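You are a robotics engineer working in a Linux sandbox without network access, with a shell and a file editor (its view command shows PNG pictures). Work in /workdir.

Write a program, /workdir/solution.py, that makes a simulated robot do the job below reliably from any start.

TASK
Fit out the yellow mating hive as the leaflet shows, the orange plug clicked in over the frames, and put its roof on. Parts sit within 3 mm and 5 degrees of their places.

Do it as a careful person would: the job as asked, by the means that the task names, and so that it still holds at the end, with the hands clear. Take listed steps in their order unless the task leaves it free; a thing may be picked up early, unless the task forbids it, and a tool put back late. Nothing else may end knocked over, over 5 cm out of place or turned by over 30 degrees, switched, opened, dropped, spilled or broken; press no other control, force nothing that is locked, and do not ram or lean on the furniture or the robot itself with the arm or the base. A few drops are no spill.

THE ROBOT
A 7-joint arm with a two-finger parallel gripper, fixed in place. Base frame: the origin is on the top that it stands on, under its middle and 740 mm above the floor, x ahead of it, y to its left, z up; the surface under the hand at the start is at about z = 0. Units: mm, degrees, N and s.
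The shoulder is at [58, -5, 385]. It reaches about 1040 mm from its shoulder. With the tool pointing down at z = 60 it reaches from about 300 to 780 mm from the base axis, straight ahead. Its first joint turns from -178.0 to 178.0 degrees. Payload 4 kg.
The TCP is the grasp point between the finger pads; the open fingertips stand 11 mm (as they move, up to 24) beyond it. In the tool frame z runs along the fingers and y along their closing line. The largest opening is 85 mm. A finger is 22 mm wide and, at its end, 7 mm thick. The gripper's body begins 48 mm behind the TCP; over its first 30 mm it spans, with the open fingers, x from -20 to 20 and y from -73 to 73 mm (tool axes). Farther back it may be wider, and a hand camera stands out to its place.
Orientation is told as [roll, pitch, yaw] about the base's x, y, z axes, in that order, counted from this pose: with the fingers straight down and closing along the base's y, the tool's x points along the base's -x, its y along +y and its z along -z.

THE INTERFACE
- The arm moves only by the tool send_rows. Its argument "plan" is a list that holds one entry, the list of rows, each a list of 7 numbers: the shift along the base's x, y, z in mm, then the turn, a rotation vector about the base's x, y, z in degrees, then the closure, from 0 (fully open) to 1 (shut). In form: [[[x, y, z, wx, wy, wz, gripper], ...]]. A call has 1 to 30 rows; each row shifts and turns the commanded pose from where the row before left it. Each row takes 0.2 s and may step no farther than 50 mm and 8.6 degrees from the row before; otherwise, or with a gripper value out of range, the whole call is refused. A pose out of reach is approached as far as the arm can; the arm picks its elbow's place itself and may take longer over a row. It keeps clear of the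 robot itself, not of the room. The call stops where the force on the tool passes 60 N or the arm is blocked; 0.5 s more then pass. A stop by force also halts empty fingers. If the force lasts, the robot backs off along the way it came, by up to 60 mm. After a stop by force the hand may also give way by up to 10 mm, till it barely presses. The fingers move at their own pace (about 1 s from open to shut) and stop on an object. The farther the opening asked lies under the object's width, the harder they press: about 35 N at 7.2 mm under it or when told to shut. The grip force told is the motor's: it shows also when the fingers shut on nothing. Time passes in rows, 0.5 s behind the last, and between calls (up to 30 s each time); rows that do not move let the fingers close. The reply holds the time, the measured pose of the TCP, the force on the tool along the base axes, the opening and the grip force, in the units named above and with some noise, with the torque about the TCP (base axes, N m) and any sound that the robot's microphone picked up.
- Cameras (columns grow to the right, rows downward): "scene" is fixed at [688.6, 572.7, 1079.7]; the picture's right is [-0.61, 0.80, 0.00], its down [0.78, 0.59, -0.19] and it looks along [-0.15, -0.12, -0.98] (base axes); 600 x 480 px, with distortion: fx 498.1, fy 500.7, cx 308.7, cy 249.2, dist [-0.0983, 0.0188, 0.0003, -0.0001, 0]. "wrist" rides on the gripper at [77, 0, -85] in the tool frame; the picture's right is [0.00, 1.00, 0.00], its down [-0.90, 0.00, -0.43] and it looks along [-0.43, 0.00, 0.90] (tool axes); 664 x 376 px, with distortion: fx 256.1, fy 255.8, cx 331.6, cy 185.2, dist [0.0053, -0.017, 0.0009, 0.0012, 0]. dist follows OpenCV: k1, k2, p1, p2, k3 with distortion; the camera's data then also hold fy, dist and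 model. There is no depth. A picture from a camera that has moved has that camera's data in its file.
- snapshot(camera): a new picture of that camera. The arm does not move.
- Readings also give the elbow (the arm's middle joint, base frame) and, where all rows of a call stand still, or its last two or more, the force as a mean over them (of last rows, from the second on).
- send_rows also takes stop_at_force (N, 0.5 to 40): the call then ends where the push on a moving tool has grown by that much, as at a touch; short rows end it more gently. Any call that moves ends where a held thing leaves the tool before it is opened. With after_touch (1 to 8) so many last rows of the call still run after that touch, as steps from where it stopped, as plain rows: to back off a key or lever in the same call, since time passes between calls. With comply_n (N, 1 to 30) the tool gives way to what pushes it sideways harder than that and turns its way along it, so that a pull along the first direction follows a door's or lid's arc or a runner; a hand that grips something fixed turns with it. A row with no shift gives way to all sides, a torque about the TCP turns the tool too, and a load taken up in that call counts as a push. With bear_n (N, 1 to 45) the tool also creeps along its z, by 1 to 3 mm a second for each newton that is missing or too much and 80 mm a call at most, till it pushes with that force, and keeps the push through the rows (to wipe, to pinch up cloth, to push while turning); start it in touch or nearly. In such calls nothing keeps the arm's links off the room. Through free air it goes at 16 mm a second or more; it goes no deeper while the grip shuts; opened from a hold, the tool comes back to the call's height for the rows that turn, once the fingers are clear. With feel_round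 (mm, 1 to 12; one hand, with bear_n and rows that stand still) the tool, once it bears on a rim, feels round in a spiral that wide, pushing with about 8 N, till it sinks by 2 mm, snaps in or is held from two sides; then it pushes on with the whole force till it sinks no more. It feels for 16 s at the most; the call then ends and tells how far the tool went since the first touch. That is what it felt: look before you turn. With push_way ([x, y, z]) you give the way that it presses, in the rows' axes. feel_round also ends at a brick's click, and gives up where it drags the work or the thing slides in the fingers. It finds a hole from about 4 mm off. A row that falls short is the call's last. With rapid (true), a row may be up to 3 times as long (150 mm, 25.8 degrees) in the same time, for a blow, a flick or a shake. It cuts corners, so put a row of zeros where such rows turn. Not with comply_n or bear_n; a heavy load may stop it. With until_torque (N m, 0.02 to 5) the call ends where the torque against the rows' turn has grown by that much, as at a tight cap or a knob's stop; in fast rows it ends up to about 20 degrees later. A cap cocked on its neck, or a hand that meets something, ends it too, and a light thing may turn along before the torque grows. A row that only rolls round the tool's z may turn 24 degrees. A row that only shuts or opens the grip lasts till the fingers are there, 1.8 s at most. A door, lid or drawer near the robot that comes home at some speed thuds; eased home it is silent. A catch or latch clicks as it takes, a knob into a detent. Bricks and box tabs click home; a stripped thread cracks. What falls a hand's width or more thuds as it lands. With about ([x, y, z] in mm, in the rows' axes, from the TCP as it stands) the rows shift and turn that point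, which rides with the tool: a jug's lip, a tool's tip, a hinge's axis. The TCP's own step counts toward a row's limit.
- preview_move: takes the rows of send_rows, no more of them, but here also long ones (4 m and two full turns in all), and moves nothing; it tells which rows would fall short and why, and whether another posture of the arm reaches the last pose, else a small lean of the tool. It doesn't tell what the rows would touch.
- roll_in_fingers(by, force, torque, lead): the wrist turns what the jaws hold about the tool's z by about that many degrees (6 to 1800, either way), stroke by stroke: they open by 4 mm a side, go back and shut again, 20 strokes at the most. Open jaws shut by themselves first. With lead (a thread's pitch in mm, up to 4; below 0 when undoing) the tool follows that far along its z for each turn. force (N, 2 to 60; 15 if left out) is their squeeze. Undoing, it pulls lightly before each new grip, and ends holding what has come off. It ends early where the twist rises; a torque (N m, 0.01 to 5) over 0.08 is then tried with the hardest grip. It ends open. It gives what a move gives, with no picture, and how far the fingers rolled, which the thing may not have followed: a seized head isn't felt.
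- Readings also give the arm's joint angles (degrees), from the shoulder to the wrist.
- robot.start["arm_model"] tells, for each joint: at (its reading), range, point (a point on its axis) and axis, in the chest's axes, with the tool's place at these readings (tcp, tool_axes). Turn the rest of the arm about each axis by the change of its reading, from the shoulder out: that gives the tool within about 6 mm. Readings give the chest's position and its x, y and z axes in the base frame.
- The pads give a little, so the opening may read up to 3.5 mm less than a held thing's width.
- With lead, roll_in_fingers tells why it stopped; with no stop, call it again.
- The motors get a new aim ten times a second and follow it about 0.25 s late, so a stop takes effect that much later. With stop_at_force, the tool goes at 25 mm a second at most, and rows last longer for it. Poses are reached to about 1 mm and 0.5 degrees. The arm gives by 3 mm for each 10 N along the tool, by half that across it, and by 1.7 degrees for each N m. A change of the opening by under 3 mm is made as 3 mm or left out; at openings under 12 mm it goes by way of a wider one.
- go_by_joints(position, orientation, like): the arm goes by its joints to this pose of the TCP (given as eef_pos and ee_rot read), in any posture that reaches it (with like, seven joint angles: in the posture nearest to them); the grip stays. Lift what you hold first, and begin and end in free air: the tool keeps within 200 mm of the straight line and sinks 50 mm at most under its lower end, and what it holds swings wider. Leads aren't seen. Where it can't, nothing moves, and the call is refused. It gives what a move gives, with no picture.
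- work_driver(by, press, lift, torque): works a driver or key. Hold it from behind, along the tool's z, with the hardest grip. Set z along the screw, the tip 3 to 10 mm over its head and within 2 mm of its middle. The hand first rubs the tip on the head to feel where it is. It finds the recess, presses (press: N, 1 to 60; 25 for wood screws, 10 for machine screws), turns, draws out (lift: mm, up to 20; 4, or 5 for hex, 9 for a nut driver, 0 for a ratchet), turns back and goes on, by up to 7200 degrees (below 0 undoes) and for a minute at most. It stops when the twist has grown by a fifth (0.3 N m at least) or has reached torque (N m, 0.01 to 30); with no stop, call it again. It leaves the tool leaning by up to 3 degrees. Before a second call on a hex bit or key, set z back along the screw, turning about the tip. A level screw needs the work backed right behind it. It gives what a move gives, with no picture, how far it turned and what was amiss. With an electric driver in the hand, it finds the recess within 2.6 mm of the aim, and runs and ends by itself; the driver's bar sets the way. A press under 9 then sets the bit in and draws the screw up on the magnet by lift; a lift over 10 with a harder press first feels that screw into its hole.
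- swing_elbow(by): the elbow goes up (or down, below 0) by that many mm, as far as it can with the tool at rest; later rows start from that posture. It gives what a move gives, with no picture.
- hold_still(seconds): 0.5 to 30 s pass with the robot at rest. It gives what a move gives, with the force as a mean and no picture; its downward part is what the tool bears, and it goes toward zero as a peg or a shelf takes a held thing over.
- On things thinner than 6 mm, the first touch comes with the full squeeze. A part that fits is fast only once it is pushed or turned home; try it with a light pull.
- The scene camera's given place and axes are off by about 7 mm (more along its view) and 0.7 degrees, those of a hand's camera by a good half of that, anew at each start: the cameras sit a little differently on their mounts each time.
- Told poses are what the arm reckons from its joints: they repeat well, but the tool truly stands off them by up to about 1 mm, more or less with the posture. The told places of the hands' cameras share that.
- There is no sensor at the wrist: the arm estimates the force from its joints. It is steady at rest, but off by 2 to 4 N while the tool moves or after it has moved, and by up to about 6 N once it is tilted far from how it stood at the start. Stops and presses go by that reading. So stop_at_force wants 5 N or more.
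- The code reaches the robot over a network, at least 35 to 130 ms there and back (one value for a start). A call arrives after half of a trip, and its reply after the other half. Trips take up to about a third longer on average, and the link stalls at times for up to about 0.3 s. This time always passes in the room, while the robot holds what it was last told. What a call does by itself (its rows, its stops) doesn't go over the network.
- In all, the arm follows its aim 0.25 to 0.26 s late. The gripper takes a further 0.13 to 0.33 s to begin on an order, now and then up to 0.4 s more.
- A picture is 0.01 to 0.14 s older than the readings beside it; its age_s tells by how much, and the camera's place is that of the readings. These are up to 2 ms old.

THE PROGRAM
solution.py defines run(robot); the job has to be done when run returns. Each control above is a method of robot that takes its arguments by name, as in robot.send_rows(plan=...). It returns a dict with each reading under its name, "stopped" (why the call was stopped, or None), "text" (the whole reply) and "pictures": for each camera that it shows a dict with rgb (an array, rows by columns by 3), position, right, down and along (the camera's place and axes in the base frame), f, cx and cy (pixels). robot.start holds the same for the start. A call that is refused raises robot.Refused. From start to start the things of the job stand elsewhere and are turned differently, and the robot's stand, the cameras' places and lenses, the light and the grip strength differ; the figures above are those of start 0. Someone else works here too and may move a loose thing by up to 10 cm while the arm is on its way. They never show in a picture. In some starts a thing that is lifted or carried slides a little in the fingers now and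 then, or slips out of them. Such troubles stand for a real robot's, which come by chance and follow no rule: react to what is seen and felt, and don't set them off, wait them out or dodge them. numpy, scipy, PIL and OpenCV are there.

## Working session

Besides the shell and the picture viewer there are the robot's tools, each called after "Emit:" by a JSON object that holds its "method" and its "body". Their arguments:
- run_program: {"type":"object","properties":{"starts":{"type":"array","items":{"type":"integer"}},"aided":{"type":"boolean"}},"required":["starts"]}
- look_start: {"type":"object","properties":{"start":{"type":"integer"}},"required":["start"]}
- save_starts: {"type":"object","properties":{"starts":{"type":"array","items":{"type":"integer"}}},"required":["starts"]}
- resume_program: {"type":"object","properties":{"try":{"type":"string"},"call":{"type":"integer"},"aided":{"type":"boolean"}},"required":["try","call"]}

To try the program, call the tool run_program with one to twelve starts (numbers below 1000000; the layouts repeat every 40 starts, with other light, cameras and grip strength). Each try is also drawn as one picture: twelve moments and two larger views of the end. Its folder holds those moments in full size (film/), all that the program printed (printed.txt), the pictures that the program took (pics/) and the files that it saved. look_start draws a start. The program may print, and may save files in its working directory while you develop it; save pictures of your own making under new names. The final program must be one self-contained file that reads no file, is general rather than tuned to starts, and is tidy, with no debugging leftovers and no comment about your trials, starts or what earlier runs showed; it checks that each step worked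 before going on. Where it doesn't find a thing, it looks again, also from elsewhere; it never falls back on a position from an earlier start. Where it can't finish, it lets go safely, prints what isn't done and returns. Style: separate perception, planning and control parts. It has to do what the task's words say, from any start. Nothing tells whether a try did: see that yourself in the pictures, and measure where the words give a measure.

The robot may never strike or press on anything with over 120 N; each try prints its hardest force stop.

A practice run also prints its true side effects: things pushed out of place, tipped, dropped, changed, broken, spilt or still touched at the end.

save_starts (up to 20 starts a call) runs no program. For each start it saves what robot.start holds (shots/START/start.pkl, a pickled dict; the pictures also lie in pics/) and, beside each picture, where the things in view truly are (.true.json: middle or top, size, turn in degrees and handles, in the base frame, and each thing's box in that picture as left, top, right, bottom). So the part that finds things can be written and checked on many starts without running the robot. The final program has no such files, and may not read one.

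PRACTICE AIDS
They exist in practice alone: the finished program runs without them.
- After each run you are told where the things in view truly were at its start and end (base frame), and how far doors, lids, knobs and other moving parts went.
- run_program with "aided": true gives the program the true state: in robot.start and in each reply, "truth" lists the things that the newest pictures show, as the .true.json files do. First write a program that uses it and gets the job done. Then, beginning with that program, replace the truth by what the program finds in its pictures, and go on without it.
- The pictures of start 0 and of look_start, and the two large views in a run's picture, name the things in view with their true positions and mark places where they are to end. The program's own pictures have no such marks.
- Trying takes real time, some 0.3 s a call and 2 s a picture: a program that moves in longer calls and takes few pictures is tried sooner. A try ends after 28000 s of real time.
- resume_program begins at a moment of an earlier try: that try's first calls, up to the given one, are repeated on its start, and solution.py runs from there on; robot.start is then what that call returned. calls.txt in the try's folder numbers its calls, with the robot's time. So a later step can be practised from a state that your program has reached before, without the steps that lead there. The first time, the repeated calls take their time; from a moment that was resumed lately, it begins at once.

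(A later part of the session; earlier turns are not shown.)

```bash
cd /workdir/dev; cat p6_control.py; cat hook.py
```

```text
# =============================================================================
# Control: moving the arm, working the fingers, taking pictures
# =============================================================================

class Trouble(Exception):
    """A step has not gone as planned."""


class Dropped(Trouble):
    """The held thing has left the fingers."""


class Hopeless(Trouble):
    """Trying again would not help."""


def ramped_strides(length, top, gain):
    """The lengths of the rows of one call, which grow and shrink by `gain`, and cover at most this length."""
    for count in range(1, 31):
        rank = np.arange(1, count + 1)
        strides = np.minimum(gain * np.minimum(rank, rank[::-1]), top)
        if strides.sum() >= length:
            break
    return strides * min(length / strides.sum(), 1.0)


class Control:
    """The robot, commanded by poses. `aim` is the commanded pose, and `pose` the measured one."""

    def __init__(self, robot, hand):
        self.robot, self.hand, self.clicked = robot, hand, False
        self.note(robot.start)
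        self.aim = self.pose
        self.arm = Kinematics(robot.start["arm_model"], np.array(robot.start["chest position"]))
        self.cameras = {"wrist": Camera([3, 3, 3, 0.4, 0.4, 0.4]), "scene": Camera([8, 8, 12, 0.7, 0.7, 0.7])}
        self.closure = float(np.clip(1 - self.opening / 85, 0, 1))

    def note(self, reading):
        self.reading, self.hand.pose = reading, pose_of_reading(reading)
        self.clicked |= bool(re.search(r"heard:.*(snap|click)", reading.get("text") or ""))

    @property
    def pose(self):
        return self.hand.pose

    @property
    def posture(self):
        return np.array(self.reading["joint angles"], float)

    @property
    def opening(self):
        return self.reading["gripper_width"]

    def send(self, steps, **options):
        rows = [[float(value) for value in step] + [self.closure] for step in steps]
        self.note(self.robot.send_rows(plan=[rows], **options))
        stop = self.reading["stopped"] or ("out of reach" if "out of reach" in self.reading["text"] else "")
        self.aim = self.pose if stop else functools.reduce(nudged, steps, self.aim)
        if "left the tool" in stop:
            raise Dropped("it slipped out of the fingers")
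        return stop

    def feel(self, poses, stride=45.0, **options):
        """Move through the poses, starting and ending gently; why the move was stopped, if it was."""
        path = [self.aim] + list(poses)
        marks = np.cumsum([0] + [max(apart(a, b) * np.array([1, 5.5])) + 1e-6 for a, b in zip(path, path[1:])])
        stretch = max(np.hypot(*self.arm.wrist(pose)[:2]) for pose in path)
        gain, done, stop = np.interp(stretch, (560, 660), (12, 4)), 0.0, ""
        while done < marks[-1] - 1e-7 and not stop:
            places = done + np.cumsum(ramped_strides(marks[-1] - done, stride, gain))
            numbers = np.interp(places, marks, np.arange(len(path))) - 1e-9
            rows = [nudged(path[int(n)], n % 1 * difference(path[int(n) + 1], path[int(n)])) for n in numbers]
            done, stop = places[-1], self.send([difference(b, a) for a, b in zip([self.aim] + rows, rows)], **options)
        return stop

    def move(self, poses, stride=45.0):
        stop = self.feel(poses, stride)
        if not stop and apart(self.pose, poses[-1])[0] > 2:
            stop = self.send([np.zeros(6)])
        if self.reading["stopped"] or apart(self.pose, poses[-1])[0] > 12:
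            raise Trouble(f"the arm did not get through ({stop})")

    def settle(self, pose):
        """Move straight to a pose, and correct what is missing."""
        self.move([pose], 20)
        for _ in range(2):
            if not within(self.pose, pose, 0.3, 0.15):
                self.aim = self.pose
                self.move([pose])

    def press(self, most):
        """Push down ever harder, giving way to the sides, till something clicks or the force is reached."""
        idle, self.clicked = np.array(self.reading["force"]), False
        for _ in range(20):
            force = self.reading["force"] - idle
            if self.clicked or force[2] > most or self.send([np.r_[0.15 * force[:2], -1.5, 0, 0, 0]] * 2):
                break

    def swing(self, pose, posture):
        """Go by the joints to a pose in free air."""
        try:
            self.note(self.robot.go_by_joints(position=pose[:3, 3].tolist(), like=posture.tolist(),
                                              orientation=angles_of_pose(pose).tolist()))
        except self.robot.Refused as refusal:
            raise Trouble(f"the arm cannot change its posture ({refusal})")
        self.aim = self.pose

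    def set_opening(self, opening):
        self.closure = float(np.clip(1 - opening / 85, 0, 1))
        self.send([np.zeros(6)])

    def look(self, name):
        self.send([np.zeros(6)])
        return self.view(name, self.robot.snapshot(camera=name)["pictures"][name])

    def view(self, name, picture):
        tool, opening = self.pose.copy(), round(min(self.opening, 85))
        if name == "wrist":
            axes = np.c_[picture["right"], picture["down"], picture["along"]]
            tool[:3, :3] = Rotation.from_matrix(axes @ WRIST_MOUNT[:3, :3].T).as_matrix()
            self.hand.pose = tool
            return View(picture, self.cameras[name], [(finger_shape(opening), tool), (knuckle_shape(opening), tool)], tool)
        robot = [(finger_shape(opening), tool), (palm_shape(opening), tool), (STAND, np.eye(4)), (POLE, np.eye(4))]
        return View(picture, self.cameras[name], robot + self.arm.bodies(self.posture))


# ---- development hook ----
import time as _time, pickle as _pickle, base64 as _b64, traceback as _tb, zlib as _zlib
np.set_printoptions(precision=1, suppress=True, linewidth=200)
_S = dict(calls=0, w=None, truth=[], shots=0, depth=0, f=None)
def _log(*a, show=False):
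    w = _S['w']; s = ' '.join([f"[{_S['calls']:3d} {w.control.reading['time'] if w else 0:4.0f}s]"] + [str(x) for x in a])
    if _S['f'] is None: _S['f'] = open('log.txt', 'w')
    print(s, file=_S['f'], flush=True)
    if show: print(s, flush=True)
class _Robot:
    def __init__(s, r): s.r, s.start, s.Refused = r, r.start, r.Refused
    def __getattr__(s, n):
        f = getattr(s.r, n)
        def g(**k):
            _S['calls'] += 1; out = f(**k)
            if out.get('truth'): _S['truth'] = out['truth']
            if n == 'snapshot':
                w = _S['w']; _S['shots'] += 1
                if SAVE: _pickle.dump(dict(cam=k['camera'], pic=out['pictures'][k['camera']], reading={a: b for a, b in w.control.reading.items() if a not in ('pictures',)}, state=_state(w, w.held is None and any(t.last is not None for t in w.kit.things)), truth=out.get('truth')), open(f"v{_S['calls']:03d}.pkl", 'wb'))
            else:
                extra = [l for l in out['text'].splitlines() if not l.startswith('stopped') and any(x in l.lower() for x in ('sound', 'heard', 'short', 'reach', 'click', 'thud', 'slid', 'left the'))]
                if out.get('stopped') or extra: _log('   !', n, {a: b for a, b in k.items() if a != 'plan'}, (out.get('stopped') or '').split(';')[0].replace('the force on the tool changed by as much as was asked','touch'), extra, 'F', out['force'], 'z', out['eef_pos'][2])
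                elif n == 'go_by_joints': _log('   swing', np.array(out['joint angles']) - k['like'])
            return out
        return g
def _state(w, pal=True):
    k = w.kit; allt = k.things + [k.hand]
    return dict(pal={n: _zlib.compress(c.palette.astype(np.float16).tobytes(), 1) for n, c in w.control.cameras.items() if pal}, things=[(t.local, None if t.carrier is None else allt.index(t.carrier), t.sure, t.last) for t in allt], bench=k.bench,
                cams={n: (c.error.copy(), list(c.greys), c.calibrated) for n, c in w.control.cameras.items()}, closure=w.control.closure,
                astray=[t.astray for t in allt], hints={i: t.hints for i, t in enumerate(allt)}, held=w.held and allt.index(w.held), model=_S['model'], calls=_S['calls'],
                width=w.plan and w.plan.grip.width, home=w.home)
def _restore(w, s):
    k = w.kit; allt = k.things + [k.hand]
    for t, (l, c, su, la) in zip(k.things, s['things']): t.local, t.carrier, t.sure, t.last = l, None if c is None else allt[c], su, la
    for n, p in s.get('pal', {}).items(): c = w.control.cameras[n]; c.palette[:] = np.frombuffer(_zlib.decompress(p), np.float16).reshape(c.palette.shape)
    for t, x in zip(allt, s.get('astray', ())): t.astray = x
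    k.bench = s['bench']; w.control.closure = s['closure']; _S['calls'] = s['calls']
    for n, (e, g, c) in s['cams'].items(): m = w.control.cameras[n]; m.error[:] = e; m.greys = g; m.calibrated = c; m.correct()
    w.home = s.get('home', w.home); [setattr(allt[i], 'hints', p) for i, p in s['hints'].items()]; w.held = None if s['held'] is None else allt[s['held']]
def _wrap(cls, name, show, quiet=False):
    f = getattr(cls, name)
    def g(self, *a, **k):
        t = _time.process_time(); pre = show(self, a, None, None); _S['depth'] += quiet
        try: r = f(self, *a, **k)
        finally: _S['depth'] -= quiet
        m = show(self, a, r, pre or 0)
        if m and not _S['depth']: _log(f'  {name}', m, f'({_time.process_time() - t:.1f}s)' if _time.process_time() - t > 1.5 else '')
        return r
    setattr(cls, name, g)
def _rel(P, Q): return np.r_[(inverse(Q) @ P)[:3, 3], rotvec(inverse(Q) @ P)]
def _err(t):
    c = [np.array(x['centre']) - t.centre for x in _S['truth'] if x['name'].split()[-1] in t.name.split() and ('rest' in t.name) == ('rest' in x['name'])] if t.known else []
    return f' TRUE{min(c, key=np.linalg.norm)}' if c else ''
def _plan(s, a, r, pre):
    if pre is None: return
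    if r is None: return a[0].name + ' None'
    T = r.start @ r.grip.tool; U = r.place.pose @ r.grip.tool
    return f"{a[0].name} cost {r.cost:.1f} w{r.grip.width} gc{r.grip.cost:.1f} tw{r.grip.twist} open {r.taking.opening}/{r.leaving.opening} way {r.taking.way} tilt {np.degrees(np.arccos(-T[2,2])):.0f}->{np.degrees(np.arccos(-U[2,2])):.0f} entry {r.place.entry} {'' if r.onward else 'SWING'}"
def _gauge(s, a, r, pre):
    if pre is None: return [a[1].pose]
    return f"{a[1].name} {r} sh {_S['fit'].share:.2f} n {_S['fit'].count} dpart {_rel(a[1].pose, pre[0])} in hive {_rel(a[1].pose, s.hive.pose) if s.hive.known else ''}" + _err(a[1])
def _track(s, a, r, pre):
    if pre is None: _S['fit'] = NO_FIT; return [a[1].pose]
    d = a[1].offset(a[1].pose, pre[0]); t = a[1]
    if a[0].tool is not None or r is False or d[0] > 3: return f"{t.name} {'W' if a[0].tool is not None else 'S'} {r} sh {_S['fit'].share:.2f} n {_S['fit'].count} moved {d[0]:.1f} {d[1]:.1f}" + (f' local {_rel(t.pose, t.carrier.pose)}' if t.carrier else '') + _err(t)
def _refit(s, a, r, pre):
    if pre is not None: _S['fit'] = r
def _find(s, a, r, pre):
    if pre is None: return
    return f"{a[1].name} {'W' if a[0].tool is not None else 'S'} sh {r.share:.2f} n {r.count} " + ('NONE' if r.pose is None else str(carry(r.pose, a[1].shape.centre)))
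def _hooks():
    _wrap(Planner, 'stage', _plan, True); _wrap(Planner, 'clear_away', _plan, True); _wrap(Planner, 'rake', lambda s, a, r, pre: pre is not None and str(r and (r[0][:3, 3], r[1][:3, 3])), True); _wrap(Planner, 'plan', _plan); _wrap(Planner, 'shunt', lambda s, a, r, pre: pre is not None and (r and f'{r.cost:.1f} {_rel(r.place.pose, r.start)} at {r.grip.pinch}' or 'None'), True); _wrap(Kit, 'gauge', _gauge, True); _wrap(Kit, 'track', _track, True); _wrap(Kit, 'refit', _refit); _wrap(Kit, 'find', _find)
    def _seek(s, a, r, pre):
        if pre is None: return
        f = r[1]; t = a[1]
        if f.pose is None: return t.name + ' none'
        c = carry(f.pose, t.shape.centre); e = [np.array(x['centre']) - c for x in _S['truth'] if x['name'].split()[-1] in t.name.split() and 'rest' not in x['name']]
        return f"{t.name} sh {f.share:.2f} n {f.count} at {c} up {f.pose[2, :3].round(2).tolist()}" + (f' TRUE{min(e, key=np.linalg.norm)}' if e else '')
    _wrap(Kit, 'seek', _seek, True); _wrap(Kit, 'sight_hive', lambda s, a, r, pre: pre is not None and f'{r.share:.2f}', True)
    doubt = Thing.doubt
    def d(self): _log(' > doubt', self.name); doubt(self)
    Thing.doubt = d
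    _wrap(Control, 'feel', lambda s, a, r, pre: pre is not None and not r and apart(s.pose, a[0][-1])[0] > 2.5 and f'off {difference(s.pose, a[0][-1])} slack {s.arm.slack(a[0][-1]):.0f}')
    _wrap(Control, 'set_opening', lambda s, a, r, pre: pre is not None and a[0] == 0 and f"width {s.opening} F {s.reading['force']}")
    _wrap(Kit, 'calibrate', lambda s, a, r, pre: pre is not None and str(r) + ' '.join(str(c.error.round(2).tolist()) for c in {v.camera: 0 for v in a[0]}))
    for n in ('hunt', 'free', 'examine', 'inspect', 'pinch', 'shunt', 'lay_down', 'insert', 'verify'):
        def wrap(n, f):
            def g(self, *a):
                x = getattr(a[0], 'thing', a[0]); _log(' >', n, getattr(x, 'name', ''), show=n in ('hunt', 'shunt', 'free')); return f(self, *a)
            return g
        setattr(Worker, n, wrap(n, getattr(Worker, n)))
    regain = Worker.regain
    def g(self, trouble):
        _log('TROUBLE', trouble, show=True); regain(self, trouble)
        _pickle.dump(_state(self), open(f"s_{_S['calls']:03d}.pkl", 'wb'))
    Worker.regain = g
_hooks()
_real_run = run
def run(robot):
    st = _pickle.loads(_b64.b64decode(STATE)) if STATE else None
    r = _Robot(robot); r.start = dict(robot.start)
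    if st: r.start['arm_model'] = st['model']
    if 'eef_pos' not in r.start: r.start.update(robot.send_rows(plan=[[[0]*6+[st['closure']]]]))
    _S.update(model=r.start['arm_model'], calls=0, w=None, f=None, shots=0, truth=[])
    init, steps = Worker.__init__, Worker.steps
    def __init__(self, rb):
        init(self, rb); _S['w'] = self
        if st: _restore(self, st)
    def wrapped(self):
        def step(name, f):
            def g():
                _pickle.dump(_state(self), open(f"s_{name.replace(' ', '')}.pkl", 'wb')); _log('==', name, f'cpu {_time.process_time():.0f}')
                return f()
            return name, g
        all_ = [step(n, f) for n, f in steps(self)]; names = [n.replace(' ', '') for n, _ in all_]
        if ONLY and ONLY[-1].endswith('+'): return all_[names.index(ONLY[0][:-1]):]
        return [s for s, n in zip(all_, names) if not ONLY or n in ONLY]
    Worker.__init__, Worker.steps = __init__, wrapped
    try:
        if 'experiment' in globals(): experiment(Worker(r))
        else: _real_run(r)
    except Exception: _log(_tb.format_exc()[-1200:], show=True)
    finally: Worker.__init__, Worker.steps = init, steps
    _pickle.dump(_state(_S['w']), open('s_end.pkl', 'wb')); _log('END', f"cpu {_time.process_time():.0f} shots {_S['shots']}", show=True)
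```

```bash
cd /workdir/dev; cat p4_kit.py
```

```text
# How far a pose may be off, along and about the axes.
FLAT = (12, 12, 0.05, 0.02, 0.02, 8)
ON_TABLE = (12, 12, 0.6, 0.2, 0.2, 8)  # as the arm's own errors make it seem
IN_SLOT = (2, 3, 2, 2, 2, 2)
IN_HAND = (0.5, 0.7, 1.5, 0.4, 3, 0.4)
SLIPPED = (4, 0.7, 6, 0.5, 6, 0.5)
MISJUDGED = (8, 8, 6, 0.7, 0.7, 3)  # by a camera that is not calibrated
ADRIFT = (8, 8, 8, 8, 8, 8)
WORKSPACE = 1150

# A fitted pose, the share of its border that the pictures bear out, and how many points of that border show.
Fit = collections.namedtuple("Fit", "share count pose")
NO_FIT = Fit(0.0, 0, None)


def table_doubt(view):
    return ON_TABLE if view.tool is not None and view.camera.calibrated else FLAT


def best_of(fits):
    return max(fits, key=lambda found: found.share * found.count ** 0.25, default=NO_FIT)


def settle_on_table(view, shape, pose, others):
    unknown = Unknown(shape, pose, shift(*carry(pose, shape.centre)), table_doubt(view), others)
    fit([view], [unknown], (5, 4, 3, 2, 1.5))
    share, count = agreement(view, shape, unknown.pose, others)
    framed = view.shows(view.project(carry(unknown.pose, shape.skin(20)))).mean()
    return Fit(share * min(1.0, 0.5 + framed), count, unknown.pose)


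def spots(view, marks, radius, height, others, near):
    """Places on the table over which the picture shows a patch of these materials, the likeliest first."""
    centre, span = (np.zeros(2), WORKSPACE) if near is None else near
    cell = np.clip(radius / 12, 3, 8)
    steps = np.arange(-span - radius, span + radius, cell)
    x, y = np.meshgrid(centre[0] + steps, centre[1] + steps)
    points = np.stack([x, y, 0 * x + height], -1)
    uv, rays = view.project(points), points - view.pose[:3, 3]
    cover = np.max([lookup(view.likeness(mark), uv) for mark in marks], 0)
    cover *= view.shows(uv, 0) & (unit(rays) @ view.pose[:3, 2] > 0.45)
    marked = cover > 0.1
    cover[marked] *= np.isinf(view.cast(others, unit(rays[marked]))[0])
    core, wide = (cv2.GaussianBlur(cover, (0, 0), size * radius / cell) for size in (0.45, 1.0))
    patch = core - 0.9 * wide
    peak = (patch == cv2.dilate(patch, np.ones((7, 7)))) & (patch > 0.03) & (np.hypot(x - centre[0], y - centre[1]) < span)
    return points[peak][np.argsort(-patch[peak])]


def bar_handles(width):
    """A hanging part is taken across its top bar, or by a lug when it lies flat."""
    return [Handle((0, 0, -5), "x", width, (0, -25, 25))] + [
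        Handle((0, y, -5), "z", 10, (0, -6, 6), range(0, 360, 10)) for y in (-61, 61)]


def edge_handles(width, edge, side, foot):
    """A hanging part may also be taken across any of its edges, or by the lip of its top bar."""
    points = [(0, y, z) for y in (-side, side) for z in (-35, -60, foot)] + [(0, 0, foot)]
    return [Handle(point, "x", edge, tilts=ALL_ROUND) for point in points] + [
        Handle((0, y, -5), "x", width, tilts=ALL_ROUND) for y in (-61, -45, 45, 61)] + [
        Handle((x, y, -5), "z", 10, tilts=(0, 180)) for x in (-4.3, 4.3) for y in (-36, -18, 0, 18, 36)]


class Kit:
    """Where the things are, as far as the pictures have shown."""

    def __init__(self):
        self.bench = None
        self.hand = Thing("hand", finger_shape(85))
        self.leaflet = Thing("leaflet", LEAFLET, [PAPER], [LEAFLET_LEAN])
        self.hive = Thing("hive", HIVE, [YELLOW, LINER], handles=[
            Handle((0, y, RIM - 2.5), "y", 5, (-90, -45, 0, 45, 90), (0,)) for y in (-71.5, 71.5)] + [
            Handle((x, 0, RIM - 2.5), "x", 4.6, (-40, 0, 40), (0,)) for x in (-118.7, 118.7)])
        self.rack = Thing("rack", RACK, [PINE, COMB, BROWN])
        self.rest = Thing("plug rest", REST, [BROWN], period=0)
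        self.gate = Thing("gate", GATE, [RED], [turn(x=75.56), turn(x=-90)], handles=[
            Handle((0, -1.5, 76), "x", 50, tilts=range(-60, 61, 5)),
            Handle((0, -1.5, 55), "x", 50, tilts=range(-110, 111, 10)),
            Handle((0, -1.5, 15), "x", 50, tilts=range(40, 321, 10)),
            Handle((0, -12, 72), "x", 26, tilts=range(-90, 91, 10)),
            Handle((0, -1.5, 40), "z", 80, tilts=range(0, 360, 20))])
        self.feeder = Thing("feeder", FEEDER, [BLUE], [turn(), turn(y=90), turn(x=90)], 180, [
            Handle((0, 0, 83), "y", 12), Handle((0, 0, 70), "x", 50, (-35, 35), range(-110, 111, 10))], [
            Handle((0, y, z), "x", 50, tilts=ALL_ROUND) for y in (-44, 0, 44) for z in (12, 45, 78)] + [
            Handle((x, y, 84), "x", 3, tilts=range(-30, 31, 15)) for x in (-23.5, 23.5) for y in (-30, 30)] + [
            Handle((0, y, 84), "y", 3, tilts=range(-15, 16, 15)) for y in (-54.5, 54.5)])
        self.excluder = Thing("excluder", EXCLUDER, [WHITE], [turn(y=88.64), turn(x=83.25)], 180,
                              bar_handles(8), edge_handles(8, 4, 53.5, -91))
        self.frames = [Thing(f"frame {number}", FRAME, [PINE, COMB], [turn(y=88.5), turn(x=80.3), turn()], 180,
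                             bar_handles(14), edge_handles(14, 10, 51, -83)) for number in (1, 2, 3, 4)]
        twists = (0, -12, 12, -24, 24)
        self.board = Thing("crown board", BOARD, [PLY], handles=[
            Handle((0, 0, 17), "x", 12, (0, -22, 22), twists=twists), Handle((0, 0, 17), "y", 76)], spares=[
            Handle((x, y, 3), "z", 6, tilts=ALL_ROUND) for x in (-104, 0, 104) for y in (-57, 0, 57) if x or y])
        self.plug = Thing("plug", PLUG, [ORANGE], [turn(y=90), turn(y=62.6), turn(y=180)], 0, [
            Handle((0, 0, 9), "y", 27.5, tilts=range(-180, 180, 5))])
        self.roof = Thing("roof", ROOF, [BROWN], period=180, handles=[
            Handle((0, 0, 53), "y", 18, (0, -18, 18, -34, 34), twists=twists)])
        self.parts = self.frames + [self.excluder, self.gate, self.feeder, self.board, self.plug, self.roof]
        for thing, place in zip(self.parts, RACK_FRAMES + [RACK_EXCLUDER]):
            thing.carrier, thing.local = self.rack, place
        self.things = [self.hive, self.feeder, self.board, self.rack, self.roof, self.leaflet, self.gate, self.plug,
                       self.rest, self.excluder] + self.frames

    def bodies(self, *without):
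        """Shape and pose of all known things but these and what they carry."""
        return [(thing.shape, thing.pose) for thing in self.things
                if thing.known and not any(thing is other or thing.rides(other) for other in without)]

    def obstacles(self, *without):
        """The bodies, the robot's stand, and the wall, which runs behind the robot and the leaflet."""
        fixed = [(STAND, np.eye(4)), (POLE, np.eye(4))]
        if self.leaflet.known:
            top = carry(self.leaflet.pose, (0, 0, 307))
            mirrored = np.cross(top, self.hive.centre)[2] < 0
            fixed.append((WALL, turn(z=heading(top)) @ (shift(z=1500) @ turn(x=180) if mirrored else turn())))
        return self.bodies(*without) + fixed

    def loose(self):
        return [thing for thing in self.things if thing.carrier is None]

    def mark_bench(self):
        """Note the stretch of the bench that the things stand on: it is sure to bear a part."""
        feet = np.vstack([carry(pose, shape.skin(20)) for shape, pose in self.bodies()] + [[(60, 0, 0)]])
        self.bench = cv2.convexHull(feet[feet[:, 2] < 12, :2].astype(np.float32))

    def inland(self, site):
        """How far a place lies inside that stretch."""
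        return cv2.pointPolygonTest(self.bench, (float(site[0]), float(site[1])), True)

    def over_hive(self, thing):
        """Whether a thing lies in the hive or on it."""
        if not thing.known:
            return False
        points = carry(inverse(self.hive.pose) @ thing.pose, thing.shape.skin(12))
        return bool(np.all(np.abs(points[:, :2]) < (116, 69), axis=1).any())

    def laden(self, thing):
        """The shape of a thing together with what it carries."""
        load = [box for other in self.things if other.carrier is thing for box in other.shape.boxes_at(other.local)]
        return Shape(thing.shape.boxes + load, thing.shape.rods) if load else thing.shape

    def plausible(self, thing, pose):
        """Whether a thing can rest in this pose: borne under its middle, and not deep inside anything."""
        points = carry(pose, thing.shape.skin(5))
        gaps = np.min([points[:, 2]] + [shape.distance(carry(inverse(other), points))
                                        for shape, other in self.obstacles(thing)], 0)
        contacts = points[gaps < 3.5, :2].astype(np.float32)
        middle = carry(pose, thing.shape.centre)[:2].tolist()
        return gaps.min() > -3 and len(contacts) > 0 and cv2.pointPolygonTest(cv2.convexHull(contacts), middle, True) > -9

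    # ---- fitting near a given pose

    def unknown(self, thing, sigma, pose):
        pivot = shift(*carry(pose, thing.shape.centre))
        if thing.carrier is self.hand:
            pivot = self.hand.pose @ shift(z=15) @ turn(y=heading(self.hand.pose[2, [2, 0]]))
        elif thing.carrier is not None:
            pivot[:3, :3] = thing.carrier.pose[:3, :3]
        others = [(other.shape, other.pose) for other in self.things if other.known and other is not thing]
        return Unknown(thing.shape, pose, pivot, sigma, others)

    def refit(self, views, thing, sigma, pose):
        fits = []
        for reaches in ((4, 3, 2, 1.5) if views[0].tool is None else (6, 4, 3, 2, 1.5), (2, 1.5, 1.5)):
            unknown = self.unknown(thing, sigma, pose)
            fit(views, [unknown], reaches)
            shares, counts = np.array([agreement(view, thing.shape, unknown.pose, unknown.others + view.robot)
                                       for view in views]).T
            fits.append(Fit(shares @ counts / max(counts.sum(), 1), counts.sum(), unknown.pose))
            if fits[0].share > 0.7:
                break
        return max(fits, key=lambda found: found.share)

    def sight_hive(self, view):
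        """The fit of the hive in the picture of a camera that is not calibrated yet."""
        hive, others = self.hive, self.bodies(self.hive) + view.robot
        poses = [raised(hive.pose, height) @ turn(z=yaw) for height in (-10, -5, 0, 5, 10) for yaw in (-2, 0, 2)]
        guesses = search(view, HIVE, poses, others, 28, 2.0)
        found = best_of(self.refit([view], hive, MISJUDGED, guess) for _, guess in guesses[:3])
        if found.share < 0.7:
            moved = self.find(view, hive, (hive.centre[:2], 150), hive.pose)
            found = best_of([found, self.refit([view], hive, MISJUDGED, moved.pose)]) if moved.share else found
        return found

    def landing_board(self, view, pose):
        """How much speaks for the landing board of a hive in this pose, or against it."""
        points = carry(pose, HIVE.skin(4)[HIVE.skin(4)[:, 1] < -76])
        rays, uv = points - view.pose[:3, 3], view.project(points)
        depth = view.cast([(HIVE, pose)] + self.bodies(self.hive) + view.robot, unit(rays))[0]
        seen = view.shows(uv) & (depth > np.linalg.norm(rays, axis=1) - 1)
        return (lookup(view.likeness(LINER), uv[None])[0] - 0.3)[seen].sum()

    def calibrate(self, views, sightings):
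        """Fit the cameras' errors to pictures in which the hive seems to stand so; whether they all agree then."""
        ahead, reverse = (sum(self.landing_board(view, pose @ turn(z=yaw)) for view, pose in zip(views, sightings))
                          for yaw in (0, 180))
        sightings = [pose @ turn(z=180 * (reverse > ahead)) for pose in sightings]
        unknown = self.unknown(self.hive, FLAT, upright(sightings[-1]))
        reconcile(views, sightings, unknown)
        fit(views, [unknown], (3, 2, 1.5, 1.5), calibrate=True)
        for view in views:
            view.camera.calibrated = True
        for thing in self.loose():
            if thing.known:
                thing.pose = unknown.pose @ (turn() if thing is self.hive else inverse(sightings[0]) @ thing.pose)
        self.hive.sure = all(agreement(view, HIVE, unknown.pose, unknown.others + view.robot)[0] > 0.55 for view in views)
        return self.hive.sure

    def learn(self, view, but=()):
        Chart(view, self.bodies()).learn(but)

    def track(self, view, thing):
        """Bring a thing's pose up to date. True if seen, False if it has gone, None if the picture does not tell."""
        level, close = thing.levelled(thing.pose) if thing.carrier is None else None, view.tool is not None
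        if level is not None:
            found = self.refit([view], thing, table_doubt(view), level)
        else:
            found = self.refit([view], thing, IN_SLOT, thing.pose) if close else NO_FIT
        if found.count < 25:
            return None
        if found.share < 0.6 and level is not None:
            other = self.find(view, thing, (thing.centre[:2], 150), level)
            if other.share > max(found.share + 0.1, 0.55) and other.count > 0.6 * found.count:
                found = other
        if found.share < 0.45:
            return None if found.share > 0.3 else False
        if close or not np.less(thing.offset(found.pose, thing.pose), (7, 15)).all():
            thing.pose, thing.sure = found.pose, close
        return True

    def gauge(self, view, part):
        """Measure how a part sits in the fingers; whether it shows there."""
        found = self.refit([view], part, IN_HAND, part.pose)
        if found.share < 0.6:
            tool = self.hand.pose
            turned = [tool @ turned_about(part.local, (0, 0, 15), y=angle) for angle in range(-60, 61, 4)]
            guesses = search(view, part.shape, turned, self.bodies(part) + view.robot, 24, 3.0, tool[:3, [0, 2]].T)
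            other = best_of(self.refit([view], part, SLIPPED, guess) for _, guess in guesses[:5])
            found = other if other.share > found.share + 0.1 else found
        if found.share >= 0.35:
            part.pose = found.pose
        return found.share >= 0.35

    # ---- searching

    def find(self, view, thing, near=None, like=None):
        """The best fit of a thing on the table, `near` (place, radius) or anywhere, turned `like` a pose or anyhow."""
        shape, others = self.laden(thing), self.bodies(thing) + view.robot
        marked = np.isin(shape.material, thing.marks)
        low, high = shape.low[marked].min(0), shape.high[marked].max(0)
        middle, radius = (low + high) / 2, np.linalg.norm(np.sort(high - low)[1:]) / 2
        step = np.clip(800 / shape.radius, 4, 20)
        turns = [turn(z=yaw) @ like for yaw in step * np.arange(-(50 // step), 50 // step + 1)] if like is not None else [
            turn(z=yaw) @ rest for rest in thing.rests
            for yaw in np.arange(0, max(thing.period, 1) if abs(rest[2, 2]) > 0.99 else 360, step)]
        turns, fits = [shift(*-carry(pose, middle)[:2]) @ pose for pose in turns], []
        for spot in spots(view, thing.marks, radius, carry(turns[0], middle)[2], others, near)[:8]:
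            gap, tried = np.clip(0.06 * shape.radius * view.scale(spot), 1.3, 2.5), []
            for _, pose in search(view, shape, shift(*spot[:2]) @ np.array(turns), others, 0.5 * radius + 5, gap):
                if len(tried) < 4 and all(thing.offset(pose, other)[1] > 25 for other in tried):
                    tried.append(pose)
                    fits.append(settle_on_table(view, shape, pose, others))
                    if 0.3 < fits[-1].share < 0.8:
                        fits += [settle_on_table(view, shape, slid, others)
                                 for _, slid in search(view, shape, [fits[-1].pose], others, 18, 1.3)]
            if best_of(fits).share > 0.65:
                break
        return best_of(fits)

    def spot(self, view, thing, near=None):
        """Search the table for a thing, by default all round the hive; whether it was found."""
        if near is None and self.hive.known and thing is not self.hive:
            near = self.hive.centre[:2], 520 if thing is self.leaflet else 700
        found = self.find(view, thing, near)
        seen = found.share > 0.5 and (self.bench is None or self.inland(found.pose[:2, 3]) > -150)
        if seen:
            thing.pose, thing.sure = found.pose, False
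        return seen

    def update(self, view):
        """Look for all things on the table in a picture of the whole bench."""
        for thing in self.loose():
            if self.track(view, thing) is False if thing.known else thing.last is None:
                thing.sure = False
                self.spot(view, thing)
        self.learn(view)

    def quest(self, views, thing, centre, span):
        odds, bodies = views[0].camera.odds(), self.bodies(thing)
        return Quest([Chart(view, bodies).weigh(odds) for view in views], thing.shape, bodies, centre, span)

    def seek(self, views, thing, centre):
        """The merit and the fit of the best pose, whatever it is, in which close pictures show a part near a place."""
        quest, tried, results = self.quest(views, thing, centre, 260), [], [(0.0, NO_FIT)]

        def examine(pose):
            found = self.refit(views, thing, ADRIFT, pose)
            colours = quest.rate(found.pose[None] @ shift(*thing.shape.centre))[0]
            if found.count > 60 and colours > 0 and self.plausible(thing, found.pose):
                results.append(((found.share + 0.5 * colours) * found.count ** 0.25, found))
                results.sort(key=lambda result: -result[0])

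        for pose in quest.best(thing.hints):
            if len(tried) < 12 and not any(np.less(thing.offset(pose, other), (12, 15)).all() for other in tried):
                tried.append(pose)
                examine(pose)
        for step in quest.random.normal(0, 3, (12, 6)):
            if 0.3 < results[0][1].share < 0.75:
                examine(nudged(results[0][1].pose @ shift(*thing.shape.centre), step) @ shift(*-thing.shape.centre))
        return results[0]

    def recover(self, views, centre):
        """Check the parts round a place against close pictures, and search these for all that are lost."""
        shaken = {}
        for thing in self.parts:
            if thing.known and thing.levelled(thing.pose) is None and np.linalg.norm(thing.centre[:2] - centre) < 260:
                found = self.refit(views, thing, IN_SLOT, thing.pose)
                if found.count > 60 and found.share < 0.6:
                    shaken[thing] = thing.carrier, thing.local, thing.sure
                elif found.count > 60:
                    thing.pose = found.pose
        for thing in shaken:
            thing.lose()
        while True:
            lost = [thing for thing in self.parts if not thing.known and thing.last is not None]
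            finds = {thing.shape: self.seek(views, thing, centre) for thing in lost}
            shape = max(finds, key=lambda shape: finds[shape][1].share, default=None)
            if shape is None or finds[shape][1].share < 0.58:
                break
            pose = finds[shape][1].pose
            thing = min((thing for thing in lost if thing.shape is shape), key=lambda thing: apart(thing.last, pose)[0])
            level = thing.levelled(pose)
            thing.pose, thing.sure = pose if level is None else level, True
        for thing, state in shaken.items():
            if not thing.known:
                found = self.refit(views, thing, IN_SLOT, thing.last)
                if found.count <= 60 or found.share > 0.4:
                    (thing.carrier, thing.local, thing.sure), thing.last = state, None
```

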